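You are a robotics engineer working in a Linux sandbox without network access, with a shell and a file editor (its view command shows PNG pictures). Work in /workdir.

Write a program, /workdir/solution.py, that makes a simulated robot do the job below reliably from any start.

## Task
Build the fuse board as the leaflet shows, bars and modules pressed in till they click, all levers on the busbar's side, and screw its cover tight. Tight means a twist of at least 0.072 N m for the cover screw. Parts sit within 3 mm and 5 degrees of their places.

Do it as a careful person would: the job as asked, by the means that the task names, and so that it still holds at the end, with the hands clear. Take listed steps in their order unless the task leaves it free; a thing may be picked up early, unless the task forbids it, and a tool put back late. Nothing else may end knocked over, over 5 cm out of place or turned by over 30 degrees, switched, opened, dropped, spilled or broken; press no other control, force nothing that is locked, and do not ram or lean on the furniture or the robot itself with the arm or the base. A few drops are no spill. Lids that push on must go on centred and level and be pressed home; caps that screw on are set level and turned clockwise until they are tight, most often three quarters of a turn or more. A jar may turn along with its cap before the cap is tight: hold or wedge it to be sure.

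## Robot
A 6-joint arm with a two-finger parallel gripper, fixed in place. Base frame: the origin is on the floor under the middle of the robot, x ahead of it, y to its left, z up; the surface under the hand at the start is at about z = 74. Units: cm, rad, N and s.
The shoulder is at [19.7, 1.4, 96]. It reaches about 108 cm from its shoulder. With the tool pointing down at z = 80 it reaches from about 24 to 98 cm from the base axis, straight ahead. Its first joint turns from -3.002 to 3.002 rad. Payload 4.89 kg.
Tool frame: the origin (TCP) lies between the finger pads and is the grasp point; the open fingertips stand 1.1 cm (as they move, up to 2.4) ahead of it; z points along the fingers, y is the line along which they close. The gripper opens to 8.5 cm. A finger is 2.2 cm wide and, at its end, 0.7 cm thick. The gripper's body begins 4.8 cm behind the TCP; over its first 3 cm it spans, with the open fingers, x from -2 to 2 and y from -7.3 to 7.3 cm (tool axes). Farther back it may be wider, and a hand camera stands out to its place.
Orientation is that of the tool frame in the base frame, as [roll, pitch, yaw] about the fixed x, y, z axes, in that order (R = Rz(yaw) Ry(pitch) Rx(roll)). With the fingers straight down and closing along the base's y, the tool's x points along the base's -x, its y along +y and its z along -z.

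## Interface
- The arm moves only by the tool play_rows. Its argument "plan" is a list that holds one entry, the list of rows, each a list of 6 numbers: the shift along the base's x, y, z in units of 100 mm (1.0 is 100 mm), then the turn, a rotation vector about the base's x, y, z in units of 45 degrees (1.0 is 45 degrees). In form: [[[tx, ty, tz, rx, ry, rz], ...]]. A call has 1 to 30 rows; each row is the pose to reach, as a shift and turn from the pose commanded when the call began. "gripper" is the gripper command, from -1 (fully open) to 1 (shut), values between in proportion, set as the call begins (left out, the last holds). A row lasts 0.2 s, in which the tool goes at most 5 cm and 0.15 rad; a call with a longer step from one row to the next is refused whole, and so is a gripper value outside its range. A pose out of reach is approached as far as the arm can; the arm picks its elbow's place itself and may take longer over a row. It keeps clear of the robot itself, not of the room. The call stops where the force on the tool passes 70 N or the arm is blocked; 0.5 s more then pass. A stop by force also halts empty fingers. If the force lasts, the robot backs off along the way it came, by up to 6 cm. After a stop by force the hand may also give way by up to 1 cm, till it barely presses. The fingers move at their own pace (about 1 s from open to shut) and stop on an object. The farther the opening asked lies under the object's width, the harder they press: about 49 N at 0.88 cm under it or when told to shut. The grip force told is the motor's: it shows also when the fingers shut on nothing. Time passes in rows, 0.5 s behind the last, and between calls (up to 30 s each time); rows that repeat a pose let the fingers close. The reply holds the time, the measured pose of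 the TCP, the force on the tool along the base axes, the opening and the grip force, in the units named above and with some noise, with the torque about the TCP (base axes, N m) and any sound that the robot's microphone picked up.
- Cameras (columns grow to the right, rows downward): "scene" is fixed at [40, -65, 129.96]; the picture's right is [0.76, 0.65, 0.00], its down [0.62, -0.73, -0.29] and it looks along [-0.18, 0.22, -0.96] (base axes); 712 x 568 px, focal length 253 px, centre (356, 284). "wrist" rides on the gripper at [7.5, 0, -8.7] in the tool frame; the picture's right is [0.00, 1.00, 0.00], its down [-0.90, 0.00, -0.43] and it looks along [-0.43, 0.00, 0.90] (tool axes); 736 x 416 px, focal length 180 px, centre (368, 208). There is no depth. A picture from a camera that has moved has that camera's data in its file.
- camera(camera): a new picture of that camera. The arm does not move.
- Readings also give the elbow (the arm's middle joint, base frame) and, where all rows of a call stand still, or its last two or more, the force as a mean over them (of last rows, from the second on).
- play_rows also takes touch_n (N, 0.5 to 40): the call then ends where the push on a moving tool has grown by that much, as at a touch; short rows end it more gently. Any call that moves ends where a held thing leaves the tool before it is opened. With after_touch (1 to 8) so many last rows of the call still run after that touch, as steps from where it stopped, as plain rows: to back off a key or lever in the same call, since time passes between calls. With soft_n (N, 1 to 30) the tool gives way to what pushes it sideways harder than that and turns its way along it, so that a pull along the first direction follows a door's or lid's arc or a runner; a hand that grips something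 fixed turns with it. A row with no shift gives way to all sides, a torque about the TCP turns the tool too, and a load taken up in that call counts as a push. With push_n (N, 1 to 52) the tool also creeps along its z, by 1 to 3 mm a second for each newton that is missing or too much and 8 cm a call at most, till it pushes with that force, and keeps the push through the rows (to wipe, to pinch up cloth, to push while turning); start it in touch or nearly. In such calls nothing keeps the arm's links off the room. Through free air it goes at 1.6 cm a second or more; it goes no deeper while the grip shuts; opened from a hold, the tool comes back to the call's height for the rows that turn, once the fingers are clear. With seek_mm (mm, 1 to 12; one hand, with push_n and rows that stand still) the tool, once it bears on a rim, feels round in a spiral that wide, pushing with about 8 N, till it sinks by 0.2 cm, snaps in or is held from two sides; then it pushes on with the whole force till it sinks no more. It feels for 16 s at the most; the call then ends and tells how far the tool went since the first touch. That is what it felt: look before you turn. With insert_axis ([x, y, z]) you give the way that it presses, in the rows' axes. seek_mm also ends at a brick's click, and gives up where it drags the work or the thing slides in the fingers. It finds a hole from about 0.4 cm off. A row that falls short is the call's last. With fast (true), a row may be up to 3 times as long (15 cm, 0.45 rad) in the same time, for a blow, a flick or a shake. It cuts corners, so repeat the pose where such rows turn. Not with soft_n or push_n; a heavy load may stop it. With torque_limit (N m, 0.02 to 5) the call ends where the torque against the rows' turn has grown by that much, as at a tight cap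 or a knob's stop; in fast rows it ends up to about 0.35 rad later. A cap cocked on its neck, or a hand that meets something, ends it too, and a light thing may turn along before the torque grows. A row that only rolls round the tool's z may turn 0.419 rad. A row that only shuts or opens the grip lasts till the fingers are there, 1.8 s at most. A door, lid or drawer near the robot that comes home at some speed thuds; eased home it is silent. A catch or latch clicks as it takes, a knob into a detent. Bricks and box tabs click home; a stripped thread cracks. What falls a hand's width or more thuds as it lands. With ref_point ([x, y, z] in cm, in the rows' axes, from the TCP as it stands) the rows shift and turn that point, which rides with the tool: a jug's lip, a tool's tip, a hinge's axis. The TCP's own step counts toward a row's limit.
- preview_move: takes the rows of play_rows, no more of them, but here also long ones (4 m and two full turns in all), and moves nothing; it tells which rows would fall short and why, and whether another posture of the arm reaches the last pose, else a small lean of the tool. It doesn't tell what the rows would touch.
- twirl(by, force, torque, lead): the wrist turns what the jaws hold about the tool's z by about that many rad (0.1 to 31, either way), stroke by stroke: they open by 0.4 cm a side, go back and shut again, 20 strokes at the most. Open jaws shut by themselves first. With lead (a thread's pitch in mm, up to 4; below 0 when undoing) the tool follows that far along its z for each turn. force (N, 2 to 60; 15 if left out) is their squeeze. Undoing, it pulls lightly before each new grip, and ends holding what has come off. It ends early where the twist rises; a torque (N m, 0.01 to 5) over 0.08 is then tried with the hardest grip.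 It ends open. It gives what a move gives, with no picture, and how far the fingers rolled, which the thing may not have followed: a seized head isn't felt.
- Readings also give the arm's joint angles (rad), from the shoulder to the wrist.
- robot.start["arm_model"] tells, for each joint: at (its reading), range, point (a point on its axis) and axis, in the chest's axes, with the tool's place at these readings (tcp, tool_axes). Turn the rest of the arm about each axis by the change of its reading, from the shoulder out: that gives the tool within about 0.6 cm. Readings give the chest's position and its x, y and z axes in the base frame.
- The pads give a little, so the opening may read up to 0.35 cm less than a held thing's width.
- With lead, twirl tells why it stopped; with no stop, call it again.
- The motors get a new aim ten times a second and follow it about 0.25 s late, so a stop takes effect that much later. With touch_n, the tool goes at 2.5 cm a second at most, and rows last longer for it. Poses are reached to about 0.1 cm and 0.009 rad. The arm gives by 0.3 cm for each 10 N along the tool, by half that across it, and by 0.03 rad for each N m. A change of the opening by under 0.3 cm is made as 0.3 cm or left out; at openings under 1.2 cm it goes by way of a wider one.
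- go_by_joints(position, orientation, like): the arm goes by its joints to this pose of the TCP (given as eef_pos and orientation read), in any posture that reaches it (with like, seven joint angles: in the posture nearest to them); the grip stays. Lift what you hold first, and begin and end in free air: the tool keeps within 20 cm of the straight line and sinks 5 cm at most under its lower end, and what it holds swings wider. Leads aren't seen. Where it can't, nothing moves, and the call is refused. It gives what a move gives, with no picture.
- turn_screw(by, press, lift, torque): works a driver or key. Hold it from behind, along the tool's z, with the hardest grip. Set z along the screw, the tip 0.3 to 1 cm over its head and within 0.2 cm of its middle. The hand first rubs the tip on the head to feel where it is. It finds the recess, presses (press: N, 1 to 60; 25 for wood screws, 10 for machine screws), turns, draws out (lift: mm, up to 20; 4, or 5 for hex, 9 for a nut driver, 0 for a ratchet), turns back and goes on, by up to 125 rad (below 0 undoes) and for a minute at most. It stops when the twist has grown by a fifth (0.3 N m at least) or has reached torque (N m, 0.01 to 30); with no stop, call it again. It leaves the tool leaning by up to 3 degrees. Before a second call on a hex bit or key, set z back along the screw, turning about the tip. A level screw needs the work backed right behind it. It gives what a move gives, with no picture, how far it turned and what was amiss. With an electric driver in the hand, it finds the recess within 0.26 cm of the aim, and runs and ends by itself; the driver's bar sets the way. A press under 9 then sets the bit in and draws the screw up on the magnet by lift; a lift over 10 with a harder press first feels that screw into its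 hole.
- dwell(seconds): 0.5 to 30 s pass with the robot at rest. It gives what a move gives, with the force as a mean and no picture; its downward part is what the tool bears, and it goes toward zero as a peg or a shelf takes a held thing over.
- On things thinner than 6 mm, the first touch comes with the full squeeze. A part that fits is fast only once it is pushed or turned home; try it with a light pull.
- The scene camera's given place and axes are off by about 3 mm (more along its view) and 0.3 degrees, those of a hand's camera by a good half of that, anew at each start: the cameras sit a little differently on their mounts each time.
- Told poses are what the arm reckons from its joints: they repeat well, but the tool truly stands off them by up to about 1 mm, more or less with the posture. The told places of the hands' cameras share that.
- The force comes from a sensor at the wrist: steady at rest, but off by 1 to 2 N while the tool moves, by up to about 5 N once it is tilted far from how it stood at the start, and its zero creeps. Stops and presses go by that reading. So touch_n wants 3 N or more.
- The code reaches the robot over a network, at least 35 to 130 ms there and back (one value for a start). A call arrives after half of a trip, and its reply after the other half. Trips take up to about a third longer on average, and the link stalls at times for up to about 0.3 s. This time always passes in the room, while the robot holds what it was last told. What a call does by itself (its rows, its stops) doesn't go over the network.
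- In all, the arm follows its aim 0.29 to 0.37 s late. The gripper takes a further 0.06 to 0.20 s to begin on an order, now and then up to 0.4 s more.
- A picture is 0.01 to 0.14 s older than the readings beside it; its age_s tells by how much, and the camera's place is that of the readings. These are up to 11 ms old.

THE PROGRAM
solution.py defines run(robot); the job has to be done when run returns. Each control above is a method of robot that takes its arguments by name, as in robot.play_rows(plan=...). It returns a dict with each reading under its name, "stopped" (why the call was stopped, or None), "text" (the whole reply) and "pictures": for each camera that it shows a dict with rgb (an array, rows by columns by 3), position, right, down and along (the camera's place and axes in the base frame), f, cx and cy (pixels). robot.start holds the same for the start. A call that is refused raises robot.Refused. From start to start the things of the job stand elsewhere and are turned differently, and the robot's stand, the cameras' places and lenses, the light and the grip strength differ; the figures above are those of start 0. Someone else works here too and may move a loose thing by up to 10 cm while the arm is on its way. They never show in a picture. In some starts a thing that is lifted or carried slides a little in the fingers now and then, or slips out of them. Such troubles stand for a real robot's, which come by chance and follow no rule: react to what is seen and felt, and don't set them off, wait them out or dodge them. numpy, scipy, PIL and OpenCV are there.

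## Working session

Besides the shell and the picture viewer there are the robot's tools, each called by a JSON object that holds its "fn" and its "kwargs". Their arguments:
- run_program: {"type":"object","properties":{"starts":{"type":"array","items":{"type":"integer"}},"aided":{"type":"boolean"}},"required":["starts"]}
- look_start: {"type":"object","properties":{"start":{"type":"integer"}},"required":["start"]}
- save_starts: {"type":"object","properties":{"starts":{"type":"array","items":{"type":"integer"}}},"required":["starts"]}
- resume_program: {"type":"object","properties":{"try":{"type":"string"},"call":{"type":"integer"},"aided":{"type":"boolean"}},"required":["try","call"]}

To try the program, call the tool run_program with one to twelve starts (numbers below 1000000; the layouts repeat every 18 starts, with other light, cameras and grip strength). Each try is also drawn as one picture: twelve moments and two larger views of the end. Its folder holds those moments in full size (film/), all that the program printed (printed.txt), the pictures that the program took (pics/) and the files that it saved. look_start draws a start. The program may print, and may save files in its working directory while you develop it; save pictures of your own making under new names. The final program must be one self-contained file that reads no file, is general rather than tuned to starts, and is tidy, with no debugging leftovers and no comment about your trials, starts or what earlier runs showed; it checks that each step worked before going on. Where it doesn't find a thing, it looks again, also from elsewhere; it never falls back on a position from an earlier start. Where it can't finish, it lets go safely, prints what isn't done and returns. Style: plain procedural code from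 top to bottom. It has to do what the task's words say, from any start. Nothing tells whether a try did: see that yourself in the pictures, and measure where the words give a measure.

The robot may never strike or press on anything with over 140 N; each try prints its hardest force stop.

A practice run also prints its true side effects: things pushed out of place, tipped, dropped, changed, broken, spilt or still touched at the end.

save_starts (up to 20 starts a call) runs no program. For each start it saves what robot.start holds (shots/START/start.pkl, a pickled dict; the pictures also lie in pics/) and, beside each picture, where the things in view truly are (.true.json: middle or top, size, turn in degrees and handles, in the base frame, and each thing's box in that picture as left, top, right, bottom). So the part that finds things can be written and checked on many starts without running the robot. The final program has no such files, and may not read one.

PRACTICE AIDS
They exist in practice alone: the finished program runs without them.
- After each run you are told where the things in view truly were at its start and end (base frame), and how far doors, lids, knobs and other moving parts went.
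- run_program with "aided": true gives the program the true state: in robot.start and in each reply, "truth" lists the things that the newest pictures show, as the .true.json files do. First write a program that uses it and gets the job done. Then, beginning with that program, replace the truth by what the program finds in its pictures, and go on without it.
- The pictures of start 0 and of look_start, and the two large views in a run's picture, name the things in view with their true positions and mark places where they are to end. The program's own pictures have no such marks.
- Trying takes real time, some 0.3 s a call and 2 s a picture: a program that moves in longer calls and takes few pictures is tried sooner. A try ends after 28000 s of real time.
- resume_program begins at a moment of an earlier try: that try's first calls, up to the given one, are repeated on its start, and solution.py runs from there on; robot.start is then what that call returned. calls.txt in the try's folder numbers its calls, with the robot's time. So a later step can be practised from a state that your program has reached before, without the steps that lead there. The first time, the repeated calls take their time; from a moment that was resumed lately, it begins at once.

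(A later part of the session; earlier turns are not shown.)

```bash
cd /workdir && cat src/d_vision.py exp/trace.py exp/r1.py dev.py view.py
```

```text
# ---------------------------------------------------------------- seeing

HUES = [(24, 28, 39, 43), (8, 13, 25, 29), (-30, -15, 8, 13), (39, 44, 75, 90), (75, 95, 150, 170), (190, 205, 240, 260)]
WOOD_TINT = np.float32([1.21, 1.0, 0.74])
ON_BENCH = np.eye(6)[[0, 1, 5]]


def ramp(values, zero, one):
    return np.clip((values - zero) / (one - zero), 0, 1)


def rays(view, u, v):
    """The directions in which a view's pixels look."""
    ahead = np.stack(np.broadcast_arrays((u - view.centre[0]) / view.f, (v - view.centre[1]) / view.f, 1.0), -1)
    return ahead @ eye_of(view)[:3, :3].T


def eye_of(view):
    return view.told @ world.mount[view.camera]


def project(view, points):
    seen = apply(inverse(eye_of(view)), points)
    return view.f * seen[..., :2] / np.maximum(seen[..., 2:], 0.01) + view.centre


def sample(image, pixels, how=cv2.INTER_LINEAR):
    pixels = np.float32(pixels).reshape(len(pixels), -1, 2)
    return cv2.remap(image, pixels, None, how)


def balance(view):
    """Gains that take the camera's colour cast out, judged by the wood of the bench."""
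    hue, strength, light = cv2.split(cv2.cvtColor(view.rgb, cv2.COLOR_RGB2HSV))
    wood = (abs(hue - 32) < 14) & (abs(strength - 0.46) < 0.14) & (light > 50) & (light < 245) & (view.weight > 0.2 * view.weight.max())
    tints = world.tints[view.camera]
    if wood.mean() > 0.02 and len(tints) < 12:
        tints.append(np.median(view.rgb[wood] / view.rgb[wood][:, 1:2], 0))
    return WOOD_TINT / np.median(tints, 0) if tints else np.ones(3, np.float32)


def shades_of(view):
    """How much each pixel looks like each of the colours."""
    rgb = view.rgb * (1 + (balance(view) - 1) * ramp(view.rgb[..., 1:2], 255, 235))
    hue, strength, _ = cv2.split(cv2.cvtColor(rgb, cv2.COLOR_RGB2HSV))
    hue[hue > 300] -= 360
    coloured = ramp(strength + 0.07 * (abs(hue - 30) > 20), 0.2, 0.33)
    shades = [coloured * ramp(hue, a, b) * ramp(hue, d, c) for a, b, c, d in HUES]
    light, wood = rgb.mean(2), shades[WOOD] * ramp(strength, 0.56, 0.48)
    usual = (light * wood * view.weight).sum() / ((wood * view.weight).sum() + 1e-6) + 1
    light /= (cv2.blur(light * wood, (61, 61)) + 0.01 * usual) / (cv2.blur(wood, (61, 61)) + 0.01)
    dark = np.maximum((1 - coloured) * ramp(light, 1.05, 0.75), ramp(light, 0.55, 0.35) * ramp(strength, 0.55, 0.38))
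    steel = np.maximum(1 - coloured, dark)
    brass = ramp(hue, 28, 34) * ramp(hue, 65, 55) * ramp(strength, 0.4, 0.52)
    pale = (1 - coloured) * ramp(light, 0.55, 0.9)
    hole = ramp(light / (cv2.erode(light, cv2.circle(np.zeros((9, 9), np.uint8), (4, 4), 4, 1)) + 0.01), 0.95, 0.7)
    glint = (1 - coloured) * ramp(cv2.erode(light, np.ones((5, 5))), 0.85, 0.6)
    return [np.uint8(255 * s) for s in shades + [pale, dark, np.maximum(glint, dark), brass, hole, steel]]


def view_of(camera, picture):
    """A picture with its camera's pose, its colours, and a weight for each pixel by how sharply it sees from above."""
    told = pose(np.column_stack([picture["right"], picture["down"], picture["along"]]), picture["position"])
    robot = np.vstack([moved(arm.at, hand(arm.opening)), arm_outline(arm.at) if camera == "scene" else NO_BOXES])
    view = SimpleNamespace(camera=camera, told=told, f=picture["f"], centre=np.array([picture["cx"], picture["cy"]]) - 0.5,
                           rgb=cv2.GaussianBlur(np.float32(picture["rgb"]), (0, 0), 0.6),
                           robot=robot[np.linalg.norm(robot[:, :3] - told[:3, 3], axis=1) > 2.5])
    rows, columns = view.rgb.shape[:2]
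    ways = rays(view, np.arange(1.5, columns, 4), np.arange(1.5, rows, 4)[:, None])
    free = np.isinf(first_hit(told[:3, 3], ways.reshape(-1, 3), np.vstack([view.robot, moved(arm.at, arm.load)]))[0]).reshape(ways.shape[:2])
    steep = np.maximum(-ways[..., 2], 0) / np.linalg.norm(ways, axis=2)
    weight = free * steep ** 6 * (view.f / max(told[2, 3] - world.bench, 20)) ** 2 / 30
    view.weight = cv2.resize(np.float32(weight), (columns, rows))
    view.shades = shades_of(view)
    return view


def plan_view(views, colour, corner, size, grain):
    """A map of one colour in the level plane through the corner, blended from the views."""
    total, weights = np.zeros(size[::-1], np.float32), 1e-4
    for view in views:
        lens = np.array([[view.f, 0, view.centre[0]], [0, view.f, view.centre[1]], [0, 0, 1]])
        warp = lens @ (inverse(eye_of(view)) @ pose(grain * AXES, corner))[:3, [0, 1, 3]]
        shade, weight = (cv2.warpPerspective(image, warp, size, flags=cv2.WARP_INVERSE_MAP | cv2.INTER_LINEAR)
                         for image in (view.shades[colour], view.weight))
        total += shade * weight
        weights += weight
    return total / weights / 255


def footprints(shapes, low, size, grain):
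    """A map from the corner low on, with 1 under each set of points."""
    marks = np.zeros(size[::-1], np.uint8)
    for points in shapes:
        cv2.fillConvexPoly(marks, cv2.convexHull(np.int32(np.round((points[:, :2] - low) / grain))), 1)
    return marks


def pattern(kind, rest):
    """The thing seen from above: points with their colours, in groups; the last group rings it and should differ."""
    boxes, step = moved(rest, kind.boxes), kind.grain / 2
    line_up = np.arange(-kind.radius - 6 * step, kind.radius + 6 * step, step)
    starts = np.stack(np.broadcast_arrays(line_up, line_up[:, None], 50.0), -1)
    drop, index = first_hit(starts.reshape(-1, 3), np.tile(-UP, (starts.size // 3, 1)), boxes)
    empty = (np.isinf(drop) | (kind.colours[index] == WOOD)).reshape(starts.shape[:2])
    away, nearest = distance_transform_edt(empty, return_indices=True)
    colours = kind.colours[index].reshape(empty.shape)[tuple(nearest)]
    starts[..., 2] -= drop.reshape(empty.shape)[tuple(nearest)]
    groups = []
    for colour in np.unique(kind.colours):
        depth = distance_transform_edt(~empty & (colours == colour))
        if depth.max():
            groups.append(depth >= min(depth.max(), 2))
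    colours[empty & np.isin(colours, (BRASS, STEEL, DARK))] = PLAIN
    groups = [np.c_[starts[group], colours[group]] for group in groups + [(away >= 3) & (away <= 4)]]
    return [group[np.unique(np.int32(np.arange(40) * 0.618 % 1 * len(group)))] for group in groups]


def agreement(means):
    """One score from the mean shade of each group of a pattern."""
    return np.prod([mean + 0.03 for mean in means[:-1]], 0) ** (1 / (len(means) - 1)) * (1 - means[-1])


def search(kind, rest, views, low, high, count, others):
    """The poses between two corners of the bench where the thing's pattern suits the views best."""
    grain, groups, maps = kind.grain, pattern(kind, rest), {}
    edge = int(kind.radius / grain) + 5
    columns, rows = np.int32((high - low) / grain)
    for group in groups:
        group[:, 2] = np.round(group[:, 2] / grain) * grain
        for height, colour in set(map(tuple, group[:, 2:])) - set(maps):
            maps[height, colour] = plan_view(views, int(colour), np.r_[low - edge * grain, world.bench + height],
                                             (columns + 2 * edge, rows + 2 * edge), grain)
    free = cv2.dilate(footprints([world.outline], low, (columns, rows), grain), np.ones((3, 3)), iterations=int(1 / grain))
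    free &= ~footprints(corners_of(others[others[:, 2] < world.bench + 8]), low, (columns, rows), grain)
    found = []
    for half_turn in (0, 180):
        best, best_yaw = np.zeros((2, rows, columns), np.float32)
        for yaw in range(half_turn, half_turn + 180, 5):
            means = []
            for group in groups:
                cells = np.int32(np.round(apply(spin(2, yaw), group[:, :3]) / grain)) + edge
                total = np.zeros_like(best)
                for (i, j, _), key in zip(cells, group[:, 2:]):
                    total += maps[tuple(key)][j:j + rows, i:i + columns]
                means.append(total / len(group))
            score = agreement(means) * free
            best_yaw[score > best] = yaw
            best = np.maximum(best, score)
        for j, i in np.argwhere((best >= cv2.dilate(best, np.ones((9, 9)))) & (best > 0.15)):
            found.append((best[j, i], shift(*(low + grain * np.array([i, j])), world.bench) @ spin(2, best_yaw[j, i]) @ rest))
    return [T for _, T in sorted(found, key=lambda f: -f[0])[:count]]


def in_sight(view, points, boxes):
    """Which points lie in the picture, hidden neither by the robot nor by the boxes."""
    eye, pixels = eye_of(view)[:3, 3], project(view, points)
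    seen = ((pixels > 6) & (pixels < 2 * view.centre - 6)).all(1)
    if seen.any():
        ways, middle = eye - points[seen], points[seen].mean(0)
        share = np.clip((boxes[:, :3] - middle) @ (eye - middle) / np.sum((eye - middle) ** 2), 0, 1)
        aside = np.linalg.norm(boxes[:, :3] - middle - share[:, None] * (eye - middle), axis=1)
        near = aside < np.linalg.norm(boxes[:, 3:6], axis=1) + np.linalg.norm(points[seen] - middle, axis=1).max()
        seen[seen] = first_hit(points[seen], ways, np.vstack([view.robot, boxes[near]]), -0.025)[0] > 1
    return seen


def edge_profiles(kind, T, views, others, reach):
    """For each edge point in sight, the contrast across the edge in quarter pixels,
    and how fast the point moves that way with a twist of the thing and with one of the camera."""
    points, ways, middle = apply(T, kind.points), kind.ways @ T[:3, :3].T, apply(T, kind.middle)
    steps, boxes = np.arange(-reach - 0.5, reach + 0.6, 0.25), np.vstack([moved(T, kind.boxes), others])
    contrasts, rates = [np.zeros((0, len(steps) - 4))], [np.zeros((0, 12))]
    for view in views:
        along, eye = project(view, points + 0.01 * ways) - project(view, points), eye_of(view)
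        seen = in_sight(view, points, boxes) & (np.linalg.norm(along, axis=1) > 0.016)
        if not seen.any():
            continue
        at, along = points[seen], along[seen] / np.linalg.norm(along[seen], axis=1)[:, None]
        pixels, across = project(view, at), along[:, ::-1] * (-1, 1)
        strip = sum(sample(view.rgb, (pixels + k * along)[:, None] + across[:, None] * steps[:, None], cv2.INTER_CUBIC) for k in (-1, 0, 1))
        contrasts.append(np.linalg.norm(strip[:, 4:] - strip[:, :-4], axis=2) / (strip.mean((1, 2)) + 60)[:, None])
        rate = np.stack([((project(view, at + 0.001 * way) - pixels) * across).sum(1) / 0.001 for way in AXES], 1)
        rates.append(np.c_[rate, np.cross(at - middle, rate), -rate @ eye[:3, :3], np.cross(rate, at - eye[:3, 3]) @ eye[:3, :3]])
    return np.vstack(contrasts), np.vstack(rates)


def nearest_edges(contrast, reach):
    """How many pixels off the likeliest edge lies in each profile, and how clear it is."""
    steps = np.linspace(-reach, reach, contrast.shape[1])[1:-1]
    peaks = (contrast[:, 1:-1] >= contrast[:, :-2]) & (contrast[:, 1:-1] > contrast[:, 2:])
    peak = (peaks * np.sqrt(contrast[:, 1:-1]) * np.exp(-0.5 * (steps / (0.6 * reach)) ** 2)).argmax(1)
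    before, top, after = (contrast[np.arange(len(peak)), peak + k] for k in range(3))
    return steps[peak] + 0.125 * (before - after) / np.minimum(before - 2 * top + after, -1e-4), peaks.any(1) * ramp(top, 0.03, 0.2)


def robust_solution(A, miss, weight, scale, doubt):
    """Least squares that gives way to outliers; doubt is how far each unknown may be expected to be off."""
    x = np.zeros(A.shape[1])
    for width in (3, 2, 1, 1, 1):
        trust = weight ** 2 / (1 + ((miss - A @ x) / (width * scale)) ** 2) / (4 * scale) ** 2
        x = np.linalg.solve(A.T @ (A * trust[:, None]) + np.diag(1 / doubt ** 2), A.T @ (trust * miss))
    return x


def twisted(T, twist, about=np.zeros(3)):
    return pose(rotation_matrix(twist[3:]), about + twist[:3]) @ pose(place=-about) @ T


def align(kind, T, views, others, slack, freedom=ON_BENCH):
    """Tries all small moves of a pose, up to slack in each of three ways, and takes the one that meets the most edges."""
    sizes = np.where(freedom[:, 3:].any(1), slack / kind.radius * 1.5, slack)
    twists = (np.indices((11, 11, 11)).reshape(3, -1).T / 5 - 1) * sizes @ freedom
    contrast, rates = edge_profiles(kind, T, views, others, 20)
    if not len(contrast):
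        return T
    keep = slice(None, None, 1 + len(contrast) // 1000)
    blur = 4 * np.clip(0.12 * slack * np.median(np.linalg.norm(rates[:, :3], axis=1)), 0.3, 2)
    ridges = gaussian_filter1d(np.sqrt(np.minimum(contrast[keep], 0.5)), blur, axis=1)
    cells = np.clip(np.int32(4 * (rates[keep, :6] @ twists.T + 20) + 0.5), 0, ridges.shape[1] - 1)
    return twisted(T, twists[np.take_along_axis(ridges, cells, 1).sum(0).argmax()], apply(T, kind.middle))


def fit(kind, T, views, others=NO_BOXES, freedom=ON_BENCH, reaches=(2.5, 1.5, 1.5), mount=False):
    """Moves a pose, by the twists allowed, till the thing's edges lie on those in the views. Also gives the share that do."""
    doubt = np.r_[np.where(freedom[:, 3:].any(1), 0.1, 0.5), [0.2] * 3, [0.004] * 3]
    for reach in reaches:
        contrast, rates = edge_profiles(kind, T, views, others, reach)
        miss, weight = nearest_edges(contrast, reach)
        A = np.c_[rates[:, :6] @ freedom.T, rates[:, 6:] * mount]
        x = robust_solution(A, miss, weight, 0.15 * reach, doubt)
        T = twisted(T, x[:-6] @ freedom, apply(T, kind.middle))
        world.mount["wrist"] = world.mount["wrist"] @ twisted(np.eye(4), x[-6:])
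    return T, (np.sqrt(weight) * (abs(miss - A @ x) < 0.6)).sum() / (len(miss) + 5)


def likeness(kind, T, views, others=NO_BOXES):
    """How well the colours in the views bear out that the thing is at T."""
    groups = pattern(kind, pose(T[:3, :3]))
    members = np.concatenate([[k] * len(group) for k, group in enumerate(groups)]).astype(int)
    points, colours = np.vstack(groups)[:, :3] + T[:3, 3], np.int32(np.vstack(groups)[:, 3])
    shade, weights = np.zeros((2, len(points)))
    for view in views:
        pixels = project(view, points)
        weight = sample(view.weight, pixels)[:, 0] * in_sight(view, points + 0.05 * UP, np.vstack([moved(T, kind.boxes), others]))
        for colour in set(colours):
            shade += (colours == colour) * weight * sample(view.shades[colour], pixels)[:, 0] / 255
        weights += weight
    shade, weights = (np.bincount(members, values, len(groups)) for values in (shade, weights))
    return agreement(shade / (weights + 1e-6))


import pickle, time, traceback
LOG = SimpleNamespace(n=0, truth=None)
_look = look
def look(camera="wrist"):
    r = arm.robot.camera(camera=camera); p = r["pictures"][camera]; LOG.n += 1; LOG.truth = r.get('truth')
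    d = {k: v for k, v in p.items() if k != 'rgb'}
    d.update(png=cv2.imencode('.png', p['rgb'])[1], cam=camera, at=arm.at, opening=arm.opening, load=arm.load, mount=world.mount['wrist'], truth=r.get('truth'),
             tints=world.tints, things=[(t.kind.name, t.pose) for t in world.things], held=getattr(arm, 'grip', None) is not None and arm.held is not None and (arm.held.kind.name, arm.grip))
    pickle.dump(d, open(f'view_{LOG.n:03d}.pkl', 'wb'))
    return view_of(camera, p)
def fmt(T): return f"{T[:3,3].round(2)} yaw {heading(T[:3,0]):.1f}"
def run(robot):
    begin(robot); pickle.dump(robot.start,open('start.pkl','wb')); t=time.time()
    survey(); print('survey',LOG.n,round(time.time()-t),'s; robot',arm.reply['t'],'bench',world.bench,world.mount['wrist'][:3,3].round(2))
    pickle.dump(dict(things=[(t.kind.name,t.pose) for t in world.things],outline=world.outline,mount=world.mount['wrist'],tints=world.tints,bench=world.bench),open('world.pkl','wb'))
    tr=robot.start['truth']; bad=[]
    for q in tr:
        e=min([np.linalg.norm(middle_of(t)-q['centre']) for t in world.things if t.kind.name in q['name']]+[99])
        if e>.25: bad.append((q['name'],round(e,1)))
    print(len(world.things),bad)
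    for th in world.things:
        if th.kind is SCREW: print('screw',middle_of(th).round(1),confirm(th,th.pose),LOG.n)
import glob,pickle,sys,time
import numpy as np
src=''.join(open(f).read() for f in sorted(glob.glob('/workdir/src/*.py')))
exec(compile(src,'solution','exec'),globals())
from view import mont
arm.base=np.array([6,0,96.]); world.bench=74.0; arm.load=NO_BOXES; arm.held=None
RUNS={int(d.split('start')[1])%18:d for d in sorted(glob.glob('/workdir/runs/02[12]_start*')) if len(glob.glob(d+'/snap_c*'))}
KIND={'fuse board case':CASE,'fuse board cover':COVER,'busbar':BUSBAR,'cable entry':ENTRY,'blanking module':BLANK,'earth bar':EARTH_BAR,'neutral bar':NEUTRAL_BAR,'main switch':MAIN_SWITCH,'earth leakage switch':LEAKAGE_SWITCH,'orange lever breaker':ORANGE_BREAKER,'blue lever breaker':BLUE_BREAKER,'green lever breaker':GREEN_BREAKER}
def P(f): return pickle.load(open(f,'rb'))
def V(f,cam='wrist'):
    d=P(f) if isinstance(f,str) else f
    arm.at=pose(Rotation.from_euler('xyz',d['orientation']).as_matrix(),d['eef_pos']); arm.opening=d.get('opening',d.get('gripper_width',8.5))
    return view_of(cam,d['pictures'][cam] if 'pictures' in d else d)
def reset():
    world.mount={'wrist':np.eye(4),'scene':np.eye(4)}; world.tints={'wrist':[],'scene':[]}; world.bench=74.0
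reset()
PAL=np.array([(60,110,150),(0,140,255),(0,0,255),(0,255,255),(0,255,0),(255,80,0),(255,255,255),(120,0,120),(0,0,0),(0,150,150),(0,0,0),(0,0,0)],np.float32)
def show(v):
    S=np.stack(v.shades,-1).astype(np.float32)/255
    return np.uint8(np.clip(S@PAL,0,255)*(0.4+0.6*(v.weight>0))[...,None])
def bgr(v): return np.uint8(np.clip(v.rgb,0,255))[:,:,::-1].copy()
def overlay(v,kind,T,others=NO_BOXES,s=4,pad=10):
    pts=apply(T,kind.points); uv=project(v,pts); seen=in_sight(v,pts,np.vstack([moved(T,kind.boxes),others]))
    im=cv2.resize(bgr(v),None,fx=s,fy=s,interpolation=cv2.INTER_CUBIC)
    for u in uv[seen]: cv2.circle(im,(int(((u[0]+.5)*s-.5)*16),int(((u[1]+.5)*s-.5)*16)),14,(255,0,255),-1,cv2.LINE_AA,4)
    lo=np.maximum((uv.min(0)-pad)*s,0).astype(int); hi=((uv.max(0)+pad)*s).astype(int)
    return im[lo[1]:hi[1],lo[0]:hi[0]]
import sys,pickle,cv2,numpy as np
def load(f):
    if f.endswith('.pkl'): return pickle.load(open(f,'rb'))['rgb'][:,:,::-1]
    return cv2.imread(f)
def mont(ims,cols,out='v/o.png',scale=1):
    ims=[cv2.resize(i,None,fx=scale,fy=scale,interpolation=cv2.INTER_CUBIC) for i in ims]
    h=max(i.shape[0] for i in ims); w=max(i.shape[1] for i in ims)
    rows=(len(ims)+cols-1)//cols
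    M=np.zeros((rows*h,cols*w,3),np.uint8)
    for k,i in enumerate(ims): M[k//cols*h:k//cols*h+i.shape[0],k%cols*w:k%cols*w+i.shape[1]]=i
    cv2.imwrite(out,M)
```

```bash
cd /workdir && cat exp/dbg.py exp/e8.py exp/e9.py exp/e13.py exp/e14.py exp/e15.py exp/e16.py
```

```text
import pickle
def brief(tag=''):
    r=arm.reply
    extra=[l for l in r['text'].split('\n') if not l.startswith(('chest','elbow','joint','t:','eef','orient','contact','torque','gripper_w','grip_f','mean','stops so'))]
    print(tag,r['eef_pos'],'F',r.get('mean force',r['contact_force']),'T',r['torque'],'w',r['gripper_width'],r['grip_force'],[e[:getattr(arm,'cut',60)] for e in extra])
def snap(name,cam='wrist'):
    r=arm.robot.camera(camera=cam)
    d=dict(r['pictures'][cam]); d['eef_pos']=arm.reply['eef_pos']; d['orientation']=arm.reply['orientation']; d['truth']=r.get('truth'); d['opening']=arm.opening
    pickle.dump(d,open(f'snap_{name}.pkl','wb')); return d
def truth(name,cam='scene'):
    r=arm.robot.camera(camera=cam)
    for t in r.get('truth',[]):
        if name in t['name']: print('   TRUTH',t['name'],t['centre'],'case',apply(inverse(CASE4),t['centre']).round(2),t['yaw'],t['tilt'])
CASE4=shift(65.39,-38.32,74)@spin(2,-134.04)
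def begin0(robot):
    arm.robot=robot; arm.heard=''; arm.base=np.array([6,0,96.]); note(robot.start); arm.aim=arm.at; world.bench=74.0; world.headroom=12.0
def grasp0(axis,width,G,back,limits,side):
    "tool pose in the part frame"
    back=unit(back); y=AXES[axis]*side; z=-back; x=np.cross(y,z)
    t=np.array(G,float)-0.9*back
    for n,d in limits:
        n=np.array(n,float); t=t+n*max(0,d+PAD*abs(x@n)-t@n)
    return pose(np.column_stack([x,y,z]),t-z*fingertip(width))
def screw_grasp(theta,ahead=0.05):
    "screw frame: origin at the head's middle, z from tip to head; tool pose in the lying frame (u,w,v)"
    c,s=np.cos(np.radians(theta)),np.sin(np.radians(theta))
    z=np.array([s,0,-c]); x=np.array([c,0,s]); y=np.cross(z,x)
    apex=np.array([-ahead,0,0.04])
    return pose(np.column_stack([x,y,z]),apex+PAD*x-z*fingertip(0.8))
def run(robot):
    begin0(robot); world.headroom=13; arm.cut=300
    box=solids([(-15,-11.2,0),(15,11.2,9.6)],CASE4)
    L=shift(65.2,-15.5,74)@spin(2,9)
    T=L@screw_grasp(58)
    print(reachable(T),joints_for(T),gap(moved(T,hand(2)),box),lowest(moved(T,hand(2))),lowest(arm_outline(T)))
    set_opening(2.0); travel(raised(T,2)); settle(raised(T,1)); snap('pre')
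    print(feel(raised(T,-0.3),3,0.05)); brief('touch'); print('dz',arm.at[2,3]-T[2,3])
    T=raised(arm.at,0.05); settle(T); brief('there'); set_opening(0,2); brief('grip'); T=arm.at
    glide(raised(T,3),1); brief('up'); snap('held')
    S=L@shift(0,0,0.42)@spin(1,-90+9.5)
    g=inverse(S)@T
    H=CASE4@shift(-11.7,0,7.7+1.355)
    for a in range(0,360,15):
        T=H@spin(2,a)@g
        print(a,reachable(T),round(heading(T[:3,0])),round(gap(moved(raised(T,-.5),hand(1.6)),solids([(-10,-3.3,0),(10,3.3,9.6)],CASE4)),2))
    arm.g=g
    T=max((H@spin(2,a)@g for a in range(0,360,15) if reachable(H@spin(2,a)@g)),key=lambda T:gap(moved(raised(T,-.5),hand(1.6)),solids([(-10,-3.3,0),(10,3.3,9.6)],CASE4)))
    travel(raised(T,2)); settle(raised(T,2)); snap('above2'); settle(raised(T,0.3)); snap('above'); print(repr(T),repr(g))
def run(robot):
    arm.robot=robot; arm.heard=''; arm.base=np.array([6,0,96.]); world.bench=74.0; world.headroom=13; arm.cut=300
    note(robot.dwell(seconds=0.5)); arm.aim=arm.at
    T=raised(arm.at,-0.3)
    print(feel(raised(T,-1.0),3,0.05)); brief('touch'); print('dz',arm.at[2,3]-T[2,3]); snap('in')
    glide(raised(arm.at,0.04)); brief('eased')
    set_opening(1.8); glide(arm.aim@shift(z=-3),1); snap('free')
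    H=CASE4@shift(-11.7,0,7.7)
    T=tool_down(H[:3,3]+(0,0,2.46+2.5),46); glide(T); settle(T); snap('free2')
    print(repr(T))
def run(robot):
    arm.robot=robot; arm.heard=''; arm.base=np.array([6,0,96.]); world.bench=74.0; world.headroom=13; arm.cut=100
    note(robot.dwell(seconds=0.5)); arm.aim=arm.at
    F=shift(80,-8,74)@spin(2,45)
    D=F@shift(-6.06,-1.15,0.535)@spin(2,-0.8)@spin(1,90-3.1)   # z to the butt, x down
    up=D[2,:3]
    g=min((grasp0(1,3.26,(0,0,15),up,[],k) for k in (1,-1)),key=lambda g:abs(joints_for(D@g)[5]))
    print(reachable(D@g)); pick0(D@g,3.26,5); glide(raised(arm.aim,3)); brief('lift')
    Q=shift(96,-18,74.535)@spin(2,155)@spin(1,90-3.1)
    print(reachable(Q@g),joints_for(Q@g))
    put0(Q@g,5)
    T=tool_down(apply(Q,(0,0,12))+[0,0,8],65)@shift(x=-7.5); travel(T); snap('laid')
    c,s=np.cos(np.radians(62-3.1)),np.sin(np.radians(62-3.1))
    g=max((grasp0(1,3.26,(0,0,16.7),(-c,0,s),[((-1,0,0),-1.3)],k) for k in (1,-1)),key=lambda g:(Q@g)[2,0])
    print(reachable(Q@g),joints_for(Q@g),lowest(moved(Q@g,hand(3.3))),lowest(arm_outline(Q@g)))
    pick0(Q@g,3.26,5); glide(raised(arm.aim,5)); snap('held')
    H=CASE4@shift(-11.7,0,8.01+1)
    T=min((H@spin(2,a)@g for a in range(0,360,10)),key=lambda T:abs(joints_for(T)[5]))
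    travel(raised(T,3),moved(inverse(g),solids([(-1,-1,0),(1,1,20)]))); settle(T); snap('above'); print(repr(T),repr(g))
def hit(v,uv,z):
    d=np.array(v['along'])+np.array(v['right'])*(uv[0]-v['cx'])/v['f']+np.array(v['down'])*(uv[1]-v['cy'])/v['f']; p=np.array(v['position'])
    return p+d*(z-p[2])/d[2]
def run(robot):
    arm.robot=robot; arm.heard=''; arm.base=np.array([6,0,96.]); world.bench=74.0; world.headroom=13; arm.cut=100
    note(robot.dwell(seconds=0.5)); arm.aim=arm.at
    v=snap('a'); tip=hit(v,(370.6,112.7),83.04); head=hit(v,(365.4,106.6),82.0); print(tip,head)
    local=apply(inverse(arm.at),tip)
    settle(shift(*(head-tip)[:2],-0.6)@arm.at); snap('b')
    note(robot.dwell(seconds=2)); F0=arm.force; T0=np.array(arm.reply['torque']); print(F0,T0)
    def tell(tag):
        p=apply(arm.at,local); F=arm.force-F0; M=np.array(arm.reply['torque'])-T0+np.cross((arm.at[:3,3]-p)/100,F)
        print(tag,p.round(2),F.round(1),M.round(3),arm.reply['torque'][2],arm.reply['stopped'],arm.heard)
    feel(raised(arm.at,-1.5),4,0.05); tell('touch'); snap('c')
    A=raised(arm.at,-0.22); play([A]*3); tell('press'); p=apply(A,local)
    for k in range(1,37):
        play([pose(place=p)@spin(2,-5*k)@pose(place=-p)@A]*4); tell(5*k)
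        if k%9==0: snap(f'd{k//9}')
def vantage(point, distance, lean=0, side=0, roll=0):
    return (pose(place=point) @ spin(2, heading(arm.base - point) + side) @ spin(1, lean) @ spin(2, roll - side)
            @ tool_down((0, 0, 0), 0) @ shift(*(-CAMERA - (0, 0, distance))))
def run(robot):
    begin0(robot); world.headroom=14
    tr=robot.start['truth']; pickle.dump(robot.start,open('start.pkl','wb'))
    P=[np.array([*t['centre'][:2],74]) for t in tr]
    cov=[p for p,t in zip(P,tr) if 'cover' in t['name']][0]; case=[p for p,t in zip(P,tr) if 'case' in t['name']][0]
    P+=[cov+np.array([-14,14,0]),cov+np.array([-27,6,0])]
    todo=list(P); pts=[]
    while todo:
        p=max(todo,key=lambda p:sum(np.linalg.norm(p-q)<13 for q in todo)); pts.append(p); todo=[q for q in todo if np.linalg.norm(p-q)>=13]
    pts.sort(key=lambda p:heading(p-arm.base))
    for k,p in enumerate(pts):
        T=[T for T in (vantage(p,34,l) for l in (0,10,20,30,40)) if reachable(T)][0]
        try: travel(T)
        except Trouble: print(arm.reply['text']); travel(T)
        snap(f's{k}')
    for k,(l,s,r) in enumerate([(0,0,0),(25,0,90),(25,90,-90),(25,-90,140),(15,0,-140)]):
        T=vantage(case+(0,0,3),25,l,s,r)
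        if reachable(T): travel(T); snap(f'c{k}')
def rows_of(poses): return [np.r_[(T[:3, 3] - arm.aim[:3, 3]) / 10, rotation_vector(T[:3, :3] @ arm.aim[:3, :3].T) / (np.pi / 4)].tolist() for T in poses]
def run(robot):
    begin0(robot); world.headroom=14
    q0=joints_for(arm.at)
    for q2,q3,a,q5 in [(0,2,0,1.57),(0.25,1.5,0,1.57),(0.5,1.9,0,1.57),(0.8,1.4,0,1.57),(1.1,0.8,0,1.57),(1.35,0.3,0,1.57),(0.9,2.2,-1,1.57),(0.2,2.6,-1,1.57),(0.8,1.6,0,0.6),(0.8,1.6,0,2.5)]:
      for sg in (-1,1):
        qa=np.array([-0.8,q2,q3,q2+q3-a,q5,0])
        qs=[q0+(qa-q0)*k/5 for k in range(1,6)]+[qa+[sg*0.08*k,0,0,0,0,0] for k in range(1,26)]
        r=robot.preview_move(plan=[rows_of([links_at(q)[2] for q in qs])])
        import re
        m=re.search(r'row (\d+)',r['text'])
        if q2==0: print(r.keys(),r['text'][:500])
        print((q2,q3,a,q5),sg, (qs[int(m.group(1))-1][0].round(2), r['text'][m.start():m.start()+70]) if m else 'ok')
```

{"fn": "run_program", "kwargs": {"starts": [36,37,38,39,40,41], "aided": true}}

```text
start 36: the program ran to its end; ended at 139 s after 60 calls; force stops 0; side effects: none; picture: runs/024_start36/film.png
truly, at the start (base frame, cm): fuse board case middle [63.1, -48.6, 77.7], turned 126.0 degrees; cable entry middle [54.0, -28.2, 75.7], turned -23.0 degrees; cable entry middle [68.0, -10.4, 75.7], turned 38.0 degrees; fuse board cover middle [85.8, -29.3, 75.3], turned -132.0 degrees; earth bar middle [20.3, -69.7, 74.6], turned 73.0 degrees; neutral bar middle [14.8, -64.8, 74.6], turned 39.0 degrees; busbar middle [45.0, -35.2, 75.3], turned -138.0 degrees; main switch middle [32.8, -51.8, 75.8], turned 105.0 degrees; earth leakage switch middle [32.7, -86.7, 75.8], turned -102.0 degrees; orange lever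 breaker middle [30.7, -67.8, 77.9], turned -133.0 degrees; orange lever breaker middle [43.0, -59.6, 77.9], turned -122.0 degrees; blue lever breaker middle [52.2, -62.1, 77.9], turned -132.0 degrees; blue lever breaker middle [44.4, -71.5, 77.9], turned -148.0 degrees; green lever breaker middle [48.7, -84.2, 77.9], turned -166.0 degrees; green lever breaker middle [37.9, -63.2, 77.9], turned -145.0 degrees; blanking module middle [65.5, -23.0, 74.9], turned 29.0 degrees
truly, at the end (base frame, cm): fuse board case middle [63.1, -48.6, 77.7], turned 126.0 degrees; cable entry middle [54.0, -28.2, 75.7], turned -23.0 degrees; cable entry middle [68.0, -10.4, 75.7], turned 38.0 degrees; fuse board cover middle [85.8, -29.3, 75.3], turned -132.0 degrees; earth bar middle [20.3, -69.7, 74.6], turned 73.0 degrees; neutral bar middle [14.8, -64.8, 74.6], turned 39.0 degrees; busbar middle [45.0, -35.2, 75.3], turned -138.0 degrees; main switch middle [32.8, -51.8, 75.8], turned 105.0 degrees; earth leakage switch middle [32.7, -86.7, 75.8], turned -102.0 degrees; orange lever breaker middle [30.7, -67.8, 77.9], turned -133.0 degrees; orange lever breaker middle [43.0, -59.6, 77.9], turned -122.0 degrees; blue lever breaker middle [52.2, -62.1, 77.9], turned -132.0 degrees; blue lever breaker middle [44.4, -71.5, 77.9], turned -148.0 degrees; green lever breaker middle [48.7, -84.2, 77.9], turned -166.0 degrees; green lever breaker middle [37.9, -63.2, 77.9], turned -145.0 degrees; blanking module middle [65.5, -23.0, 74.9], turned 29.0 degrees
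survey 27 263 s; robot 138.5 bench 74.0 [-0.05  0.1  -0.23]
20 [('orange lever breaker', 99), ('orange lever breaker', 99)]
screw [ 79.9 104.5  74.3] False 27

start 37: the program ran to its end; ended at 160 s after 53 calls; force stops 0; side effects: none; picture: runs/024_start37/film.png
truly, at the start (base frame, cm): fuse board case middle [58.8, -36.4, 77.7], turned 145.0 degrees; cable entry middle [35.0, -38.7, 75.7], turned -136.0 degrees; cable entry middle [55.2, -12.2, 75.7], turned -150.0 degrees; fuse board cover middle [87.3, -13.1, 75.3], turned -135.0 degrees; earth bar middle [31.3, -51.2, 74.6], turned -152.0 degrees; neutral bar middle [39.8, -80.7, 74.6], turned -142.0 degrees; busbar middle [35.7, -26.0, 74.6], turned -124.0 degrees; main switch middle [38.8, -45.6, 77.9], turned -145.0 degrees; earth leakage switch middle [53.7, -72.1, 75.8], turned 77.0 degrees; orange lever breaker middle [29.3, -62.2, 77.9], turned -119.0 degrees; orange lever breaker middle [48.0, -54.1, 77.9], turned -135.0 degrees; blue lever breaker middle [40.4, -57.2, 77.9], turned -134.0 degrees; blue lever breaker middle [26.7, -68.4, 77.9], turned -147.0 degrees; green lever breaker middle [40.2, -63.5, 77.9], turned -121.0 degrees; green lever breaker middle [28.6, -41.7, 77.9], turned -132.0 degrees; blanking module middle [64.8, -10.6, 74.9], turned -136.0 degrees
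truly, at the end (base frame, cm): fuse board case middle [58.8, -36.4, 77.7], turned 145.0 degrees; cable entry middle [35.0, -38.7, 75.7], turned -136.0 degrees; cable entry middle [55.2, -12.2, 75.7], turned -150.0 degrees; fuse board cover middle [87.3, -13.1, 75.3], turned -135.0 degrees; earth bar middle [31.3, -51.2, 74.6], turned -152.0 degrees; neutral bar middle [39.8, -80.7, 74.6], turned -142.0 degrees; busbar middle [35.7, -26.0, 74.6], turned -124.0 degrees; main switch middle [38.8, -45.6, 77.9], turned -145.0 degrees; earth leakage switch middle [53.7, -72.1, 75.8], turned 77.0 degrees; orange lever breaker middle [29.3, -62.2, 77.9], turned -119.0 degrees; orange lever breaker middle [48.0, -54.1, 77.9], turned -135.0 degrees; blue lever breaker middle [40.4, -57.2, 77.9], turned -134.0 degrees; blue lever breaker middle [26.7, -68.4, 77.9], turned -147.0 degrees; green lever breaker middle [40.2, -63.5, 77.9], turned -121.0 degrees; green lever breaker middle [28.6, -41.7, 77.9], turned -132.0 degrees; blanking module middle [64.8, -10.6, 74.9], turned -136.0 degrees
survey 22 261 s; robot 115.0 bench 74.0 [-0.07 -0.09  0.25]
21 []
screw [61.5 -7.2 74.3] True 23
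screw [88.4 10.3 74.3] True 24

start 38: the program ran to its end; ended at 113 s after 49 calls; force stops 0; side effects: none; picture: runs/024_start38/film.png
truly, at the start (base frame, cm): fuse board case middle [63.9, -38.5, 77.7], turned -133.0 degrees; cable entry middle [34.4, -46.6, 75.7], turned 12.0 degrees; cable entry middle [51.2, -20.2, 75.7], turned 1.0 degrees; fuse board cover middle [96.1, -17.0, 75.3], turned 54.0 degrees; earth bar middle [17.2, -58.2, 74.6], turned 129.0 degrees; neutral bar middle [30.1, -58.3, 74.6], turned -112.0 degrees; busbar middle [51.2, -27.1, 75.3], turned -130.0 degrees; main switch middle [46.1, -52.7, 75.8], turned 174.0 degrees; earth leakage switch middle [56.2, -74.1, 75.8], turned 39.0 degrees; orange lever breaker middle [25.5, -63.8, 77.9], turned -139.0 degrees; orange lever breaker middle [54.6, -60.5, 77.9], turned -102.0 degrees; blue lever breaker middle [38.3, -54.4, 77.9], turned -137.0 degrees; blue lever breaker middle [37.8, -75.2, 77.9], turned -103.0 degrees; green lever breaker middle [44.1, -65.6, 77.9], turned -137.0 degrees; green lever breaker middle [40.1, -68.3, 77.9], turned -131.0 degrees; blanking module middle [63.8, -16.1, 74.9], turned -166.0 degrees
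truly, at the end (base frame, cm): fuse board case middle [63.9, -38.5, 77.7], turned -133.0 degrees; cable entry middle [34.4, -46.6, 75.7], turned 12.0 degrees; cable entry middle [51.2, -20.2, 75.7], turned 1.0 degrees; fuse board cover middle [96.1, -17.0, 75.3], turned 54.0 degrees; earth bar middle [17.2, -58.2, 74.6], turned 129.0 degrees; neutral bar middle [30.1, -58.3, 74.6], turned -112.0 degrees; busbar middle [51.2, -27.1, 75.3], turned -130.0 degrees; main switch middle [46.1, -52.7, 75.8], turned 174.0 degrees; earth leakage switch middle [56.2, -74.1, 75.8], turned 39.0 degrees; orange lever breaker middle [25.5, -63.8, 77.9], turned -139.0 degrees; orange lever breaker middle [54.6, -60.5, 77.9], turned -102.0 degrees; blue lever breaker middle [38.3, -54.4, 77.9], turned -137.0 degrees; blue lever breaker middle [37.8, -75.2, 77.9], turned -103.0 degrees; green lever breaker middle [44.1, -65.6, 77.9], turned -137.0 degrees; green lever breaker middle [40.1, -68.3, 77.9], turned -131.0 degrees; blanking module middle [63.8, -16.1, 74.9], turned -166.0 degrees
survey 22 249 s; robot 112.7 bench 74.0 [ 0.12  0.1  -0.47]
20 [('orange lever breaker', np.float64(29.3))]
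screw [137.3  66.4  74.3] False 22
screw [136.1  62.5  74.3] False 22

start 39: the program ran to its end; ended at 141 s after 60 calls; force stops 0; side effects: none; picture: runs/024_start39/film.png
truly, at the start (base frame, cm): fuse board case middle [68.4, -45.2, 77.7], turned -137.0 degrees; cable entry middle [73.1, -14.1, 75.7], turned -10.0 degrees; cable entry middle [66.3, -22.5, 75.7], turned 52.0 degrees; fuse board cover middle [98.5, -24.0, 75.3], turned -125.0 degrees; earth bar middle [34.4, -57.6, 74.6], turned 28.0 degrees; neutral bar middle [20.4, -73.9, 74.6], turned 75.0 degrees; busbar middle [45.5, -45.6, 74.6], turned -132.0 degrees; main switch middle [47.7, -55.1, 75.8], turned -127.0 degrees; earth leakage switch middle [33.7, -85.2, 75.8], turned -61.0 degrees; orange lever breaker middle [28.7, -66.5, 77.9], turned -133.0 degrees; orange lever breaker middle [71.5, -68.5, 77.9], turned -123.0 degrees; blue lever breaker middle [47.8, -74.2, 77.9], turned -155.0 degrees; blue lever breaker middle [38.8, -75.7, 77.9], turned -145.0 degrees; green lever breaker middle [65.2, -82.9, 77.9], turned -144.0 degrees; green lever breaker middle [39.0, -67.1, 77.9], turned -154.0 degrees; blanking module middle [84.0, -54.8, 74.9], turned 10.0 degrees
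truly, at the end (base frame, cm): fuse board case middle [68.4, -45.2, 77.7], turned -137.0 degrees; cable entry middle [73.1, -14.1, 75.7], turned -10.0 degrees; cable entry middle [66.3, -22.5, 75.7], turned 52.0 degrees; fuse board cover middle [98.5, -24.0, 75.3], turned -125.0 degrees; earth bar middle [34.4, -57.6, 74.6], turned 28.0 degrees; neutral bar middle [20.4, -73.9, 74.6], turned 75.0 degrees; busbar middle [45.5, -45.6, 74.6], turned -132.0 degrees; main switch middle [47.7, -55.1, 75.8], turned -127.0 degrees; earth leakage switch middle [33.7, -85.2, 75.8], turned -61.0 degrees; orange lever breaker middle [28.7, -66.5, 77.9], turned -133.0 degrees; orange lever breaker middle [71.5, -68.5, 77.9], turned -123.0 degrees; blue lever breaker middle [47.8, -74.2, 77.9], turned -155.0 degrees; blue lever breaker middle [38.8, -75.7, 77.9], turned -145.0 degrees; green lever breaker middle [65.2, -82.9, 77.9], turned -144.0 degrees; green lever breaker middle [39.0, -67.1, 77.9], turned -154.0 degrees; blanking module middle [84.0, -54.8, 74.9], turned 10.0 degrees
survey 27 255 s; robot 141.0 bench 74.0 [-0.09  0.07 -0.04]
20 [('cable entry', np.float64(0.3)), ('cable entry', np.float64(0.3)), ('earth bar', np.float64(0.3)), ('busbar', np.float64(0.3)), ('orange lever breaker', np.float64(42.9)), ('blue lever breaker', np.float64(9.1)), ('blanking module', 99)]
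screw [100.3  65.1  74.3] False 27
screw [ 84.1 -96.7  74.3] False 27

start 40: the program ran to its end; ended at 139 s after 45 calls; force stops 0; side effects: none; picture: runs/024_start40/film.png
truly, at the start (base frame, cm): fuse board case middle [65.3, -38.3, 77.7], turned -134.0 degrees; cable entry middle [45.1, -35.2, 75.7], turned -117.0 degrees; cable entry middle [52.2, -23.3, 75.7], turned 178.0 degrees; fuse board cover middle [91.8, -19.6, 75.3], turned -138.0 degrees; earth bar middle [19.9, -64.3, 74.6], turned 5.0 degrees; neutral bar middle [55.7, -77.4, 74.6], turned -55.0 degrees; busbar middle [33.8, -48.7, 74.6], turned -159.0 degrees; main switch middle [52.5, -53.6, 77.9], turned 52.0 degrees; earth leakage switch middle [58.4, -67.5, 75.8], turned -57.0 degrees; orange lever breaker middle [29.8, -67.5, 77.9], turned -132.0 degrees; orange lever breaker middle [48.0, -58.6, 77.9], turned -134.0 degrees; blue lever breaker middle [41.2, -58.2, 77.9], turned -132.0 degrees; blue lever breaker middle [36.8, -76.9, 77.9], turned -101.0 degrees; green lever breaker middle [45.3, -67.8, 77.9], turned -140.0 degrees; green lever breaker middle [34.3, -63.4, 77.9], turned -131.0 degrees; blanking module middle [58.2, -17.7, 74.9], turned -130.0 degrees
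truly, at the end (base frame, cm): fuse board case middle [65.3, -38.3, 77.7], turned -134.0 degrees; cable entry middle [45.1, -35.2, 75.7], turned -117.0 degrees; cable entry middle [52.2, -23.3, 75.7], turned 178.0 degrees; fuse board cover middle [91.8, -19.6, 75.3], turned -138.0 degrees; earth bar middle [19.9, -64.3, 74.6], turned 5.0 degrees; neutral bar middle [55.7, -77.4, 74.6], turned -55.0 degrees; busbar middle [33.8, -48.7, 74.6], turned -159.0 degrees; main switch middle [52.5, -53.6, 77.9], turned 52.0 degrees; earth leakage switch middle [58.4, -67.5, 75.8], turned -57.0 degrees; orange lever breaker middle [29.8, -67.5, 77.9], turned -132.0 degrees; orange lever breaker middle [48.0, -58.6, 77.9], turned -134.0 degrees; blue lever breaker middle [41.2, -58.2, 77.9], turned -132.0 degrees; blue lever breaker middle [36.8, -76.9, 77.9], turned -101.0 degrees; green lever breaker middle [45.3, -67.8, 77.9], turned -140.0 degrees; green lever breaker middle [34.3, -63.4, 77.9], turned -131.0 degrees; blanking module middle [58.2, -17.7, 74.9], turned -130.0 degrees
survey 19 198 s; robot 99.4 bench 74.0 [-0.09 -0.12  0.4 ]
21 []
screw [ 63.  -11.   74.3] True 20
screw [  31.8 -141.3   74.3] False 20

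start 41: the program ran to its end; ended at 133 s after 43 calls; force stops 0; side effects: none; picture: runs/024_start41/film.png
truly, at the start (base frame, cm): fuse board case middle [49.4, -51.2, 77.7], turned -135.0 degrees; cable entry middle [29.1, -62.4, 75.7], turned 167.0 degrees; cable entry middle [78.5, -8.6, 75.7], turned 147.0 degrees; fuse board cover middle [84.2, -29.0, 75.3], turned 36.0 degrees; earth bar middle [36.4, -81.3, 74.6], turned -38.0 degrees; neutral bar middle [24.4, -56.7, 74.6], turned 86.0 degrees; busbar middle [38.0, -40.8, 74.6], turned -144.0 degrees; main switch middle [8.5, -79.9, 75.8], turned 14.0 degrees; earth leakage switch middle [17.6, -91.2, 75.8], turned 177.0 degrees; orange lever breaker middle [18.3, -78.4, 77.9], turned -124.0 degrees; orange lever breaker middle [42.9, -73.1, 77.9], turned -163.0 degrees; blue lever breaker middle [26.2, -67.7, 77.9], turned -135.0 degrees; blue lever breaker middle [30.8, -96.2, 77.9], turned -111.0 degrees; green lever breaker middle [34.9, -90.9, 77.9], turned -111.0 degrees; green lever breaker middle [14.9, -65.6, 77.9], turned -124.0 degrees; blanking module middle [54.1, -25.5, 74.9], turned 33.0 degrees
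truly, at the end (base frame, cm): fuse board case middle [49.4, -51.2, 77.7], turned -135.0 degrees; cable entry middle [29.1, -62.4, 75.7], turned 167.0 degrees; fuse board cover middle [84.2, -29.0, 75.3], turned 36.0 degrees; earth bar middle [36.4, -81.3, 74.6], turned -38.0 degrees; neutral bar middle [24.4, -56.7, 74.6], turned 86.0 degrees; busbar middle [38.0, -40.8, 74.6], turned -144.0 degrees; main switch middle [8.5, -79.9, 75.8], turned 14.0 degrees; earth leakage switch middle [17.6, -91.2, 75.8], turned 177.0 degrees; orange lever breaker middle [18.3, -78.4, 77.9], turned -124.0 degrees; orange lever breaker middle [42.9, -73.1, 77.9], turned -163.0 degrees; blue lever breaker middle [26.2, -67.7, 77.9], turned -135.0 degrees; blue lever breaker middle [30.8, -96.2, 77.9], turned -111.0 degrees; green lever breaker middle [34.9, -90.9, 77.9], turned -111.0 degrees; green lever breaker middle [14.9, -65.6, 77.9], turned -124.0 degrees; blanking module middle [54.1, -25.5, 74.9], turned 33.0 degrees; cover screw middle [58.2, -31.2, 74.3], turned -158.0 degrees
survey 18 145 s; robot 94.4 bench 74.0 [ 0.05  0.2  -0.15]
21 []
screw [ 47.4 -33.6  74.3] True 19
screw [120.3 -46.2  74.3] False 19
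```

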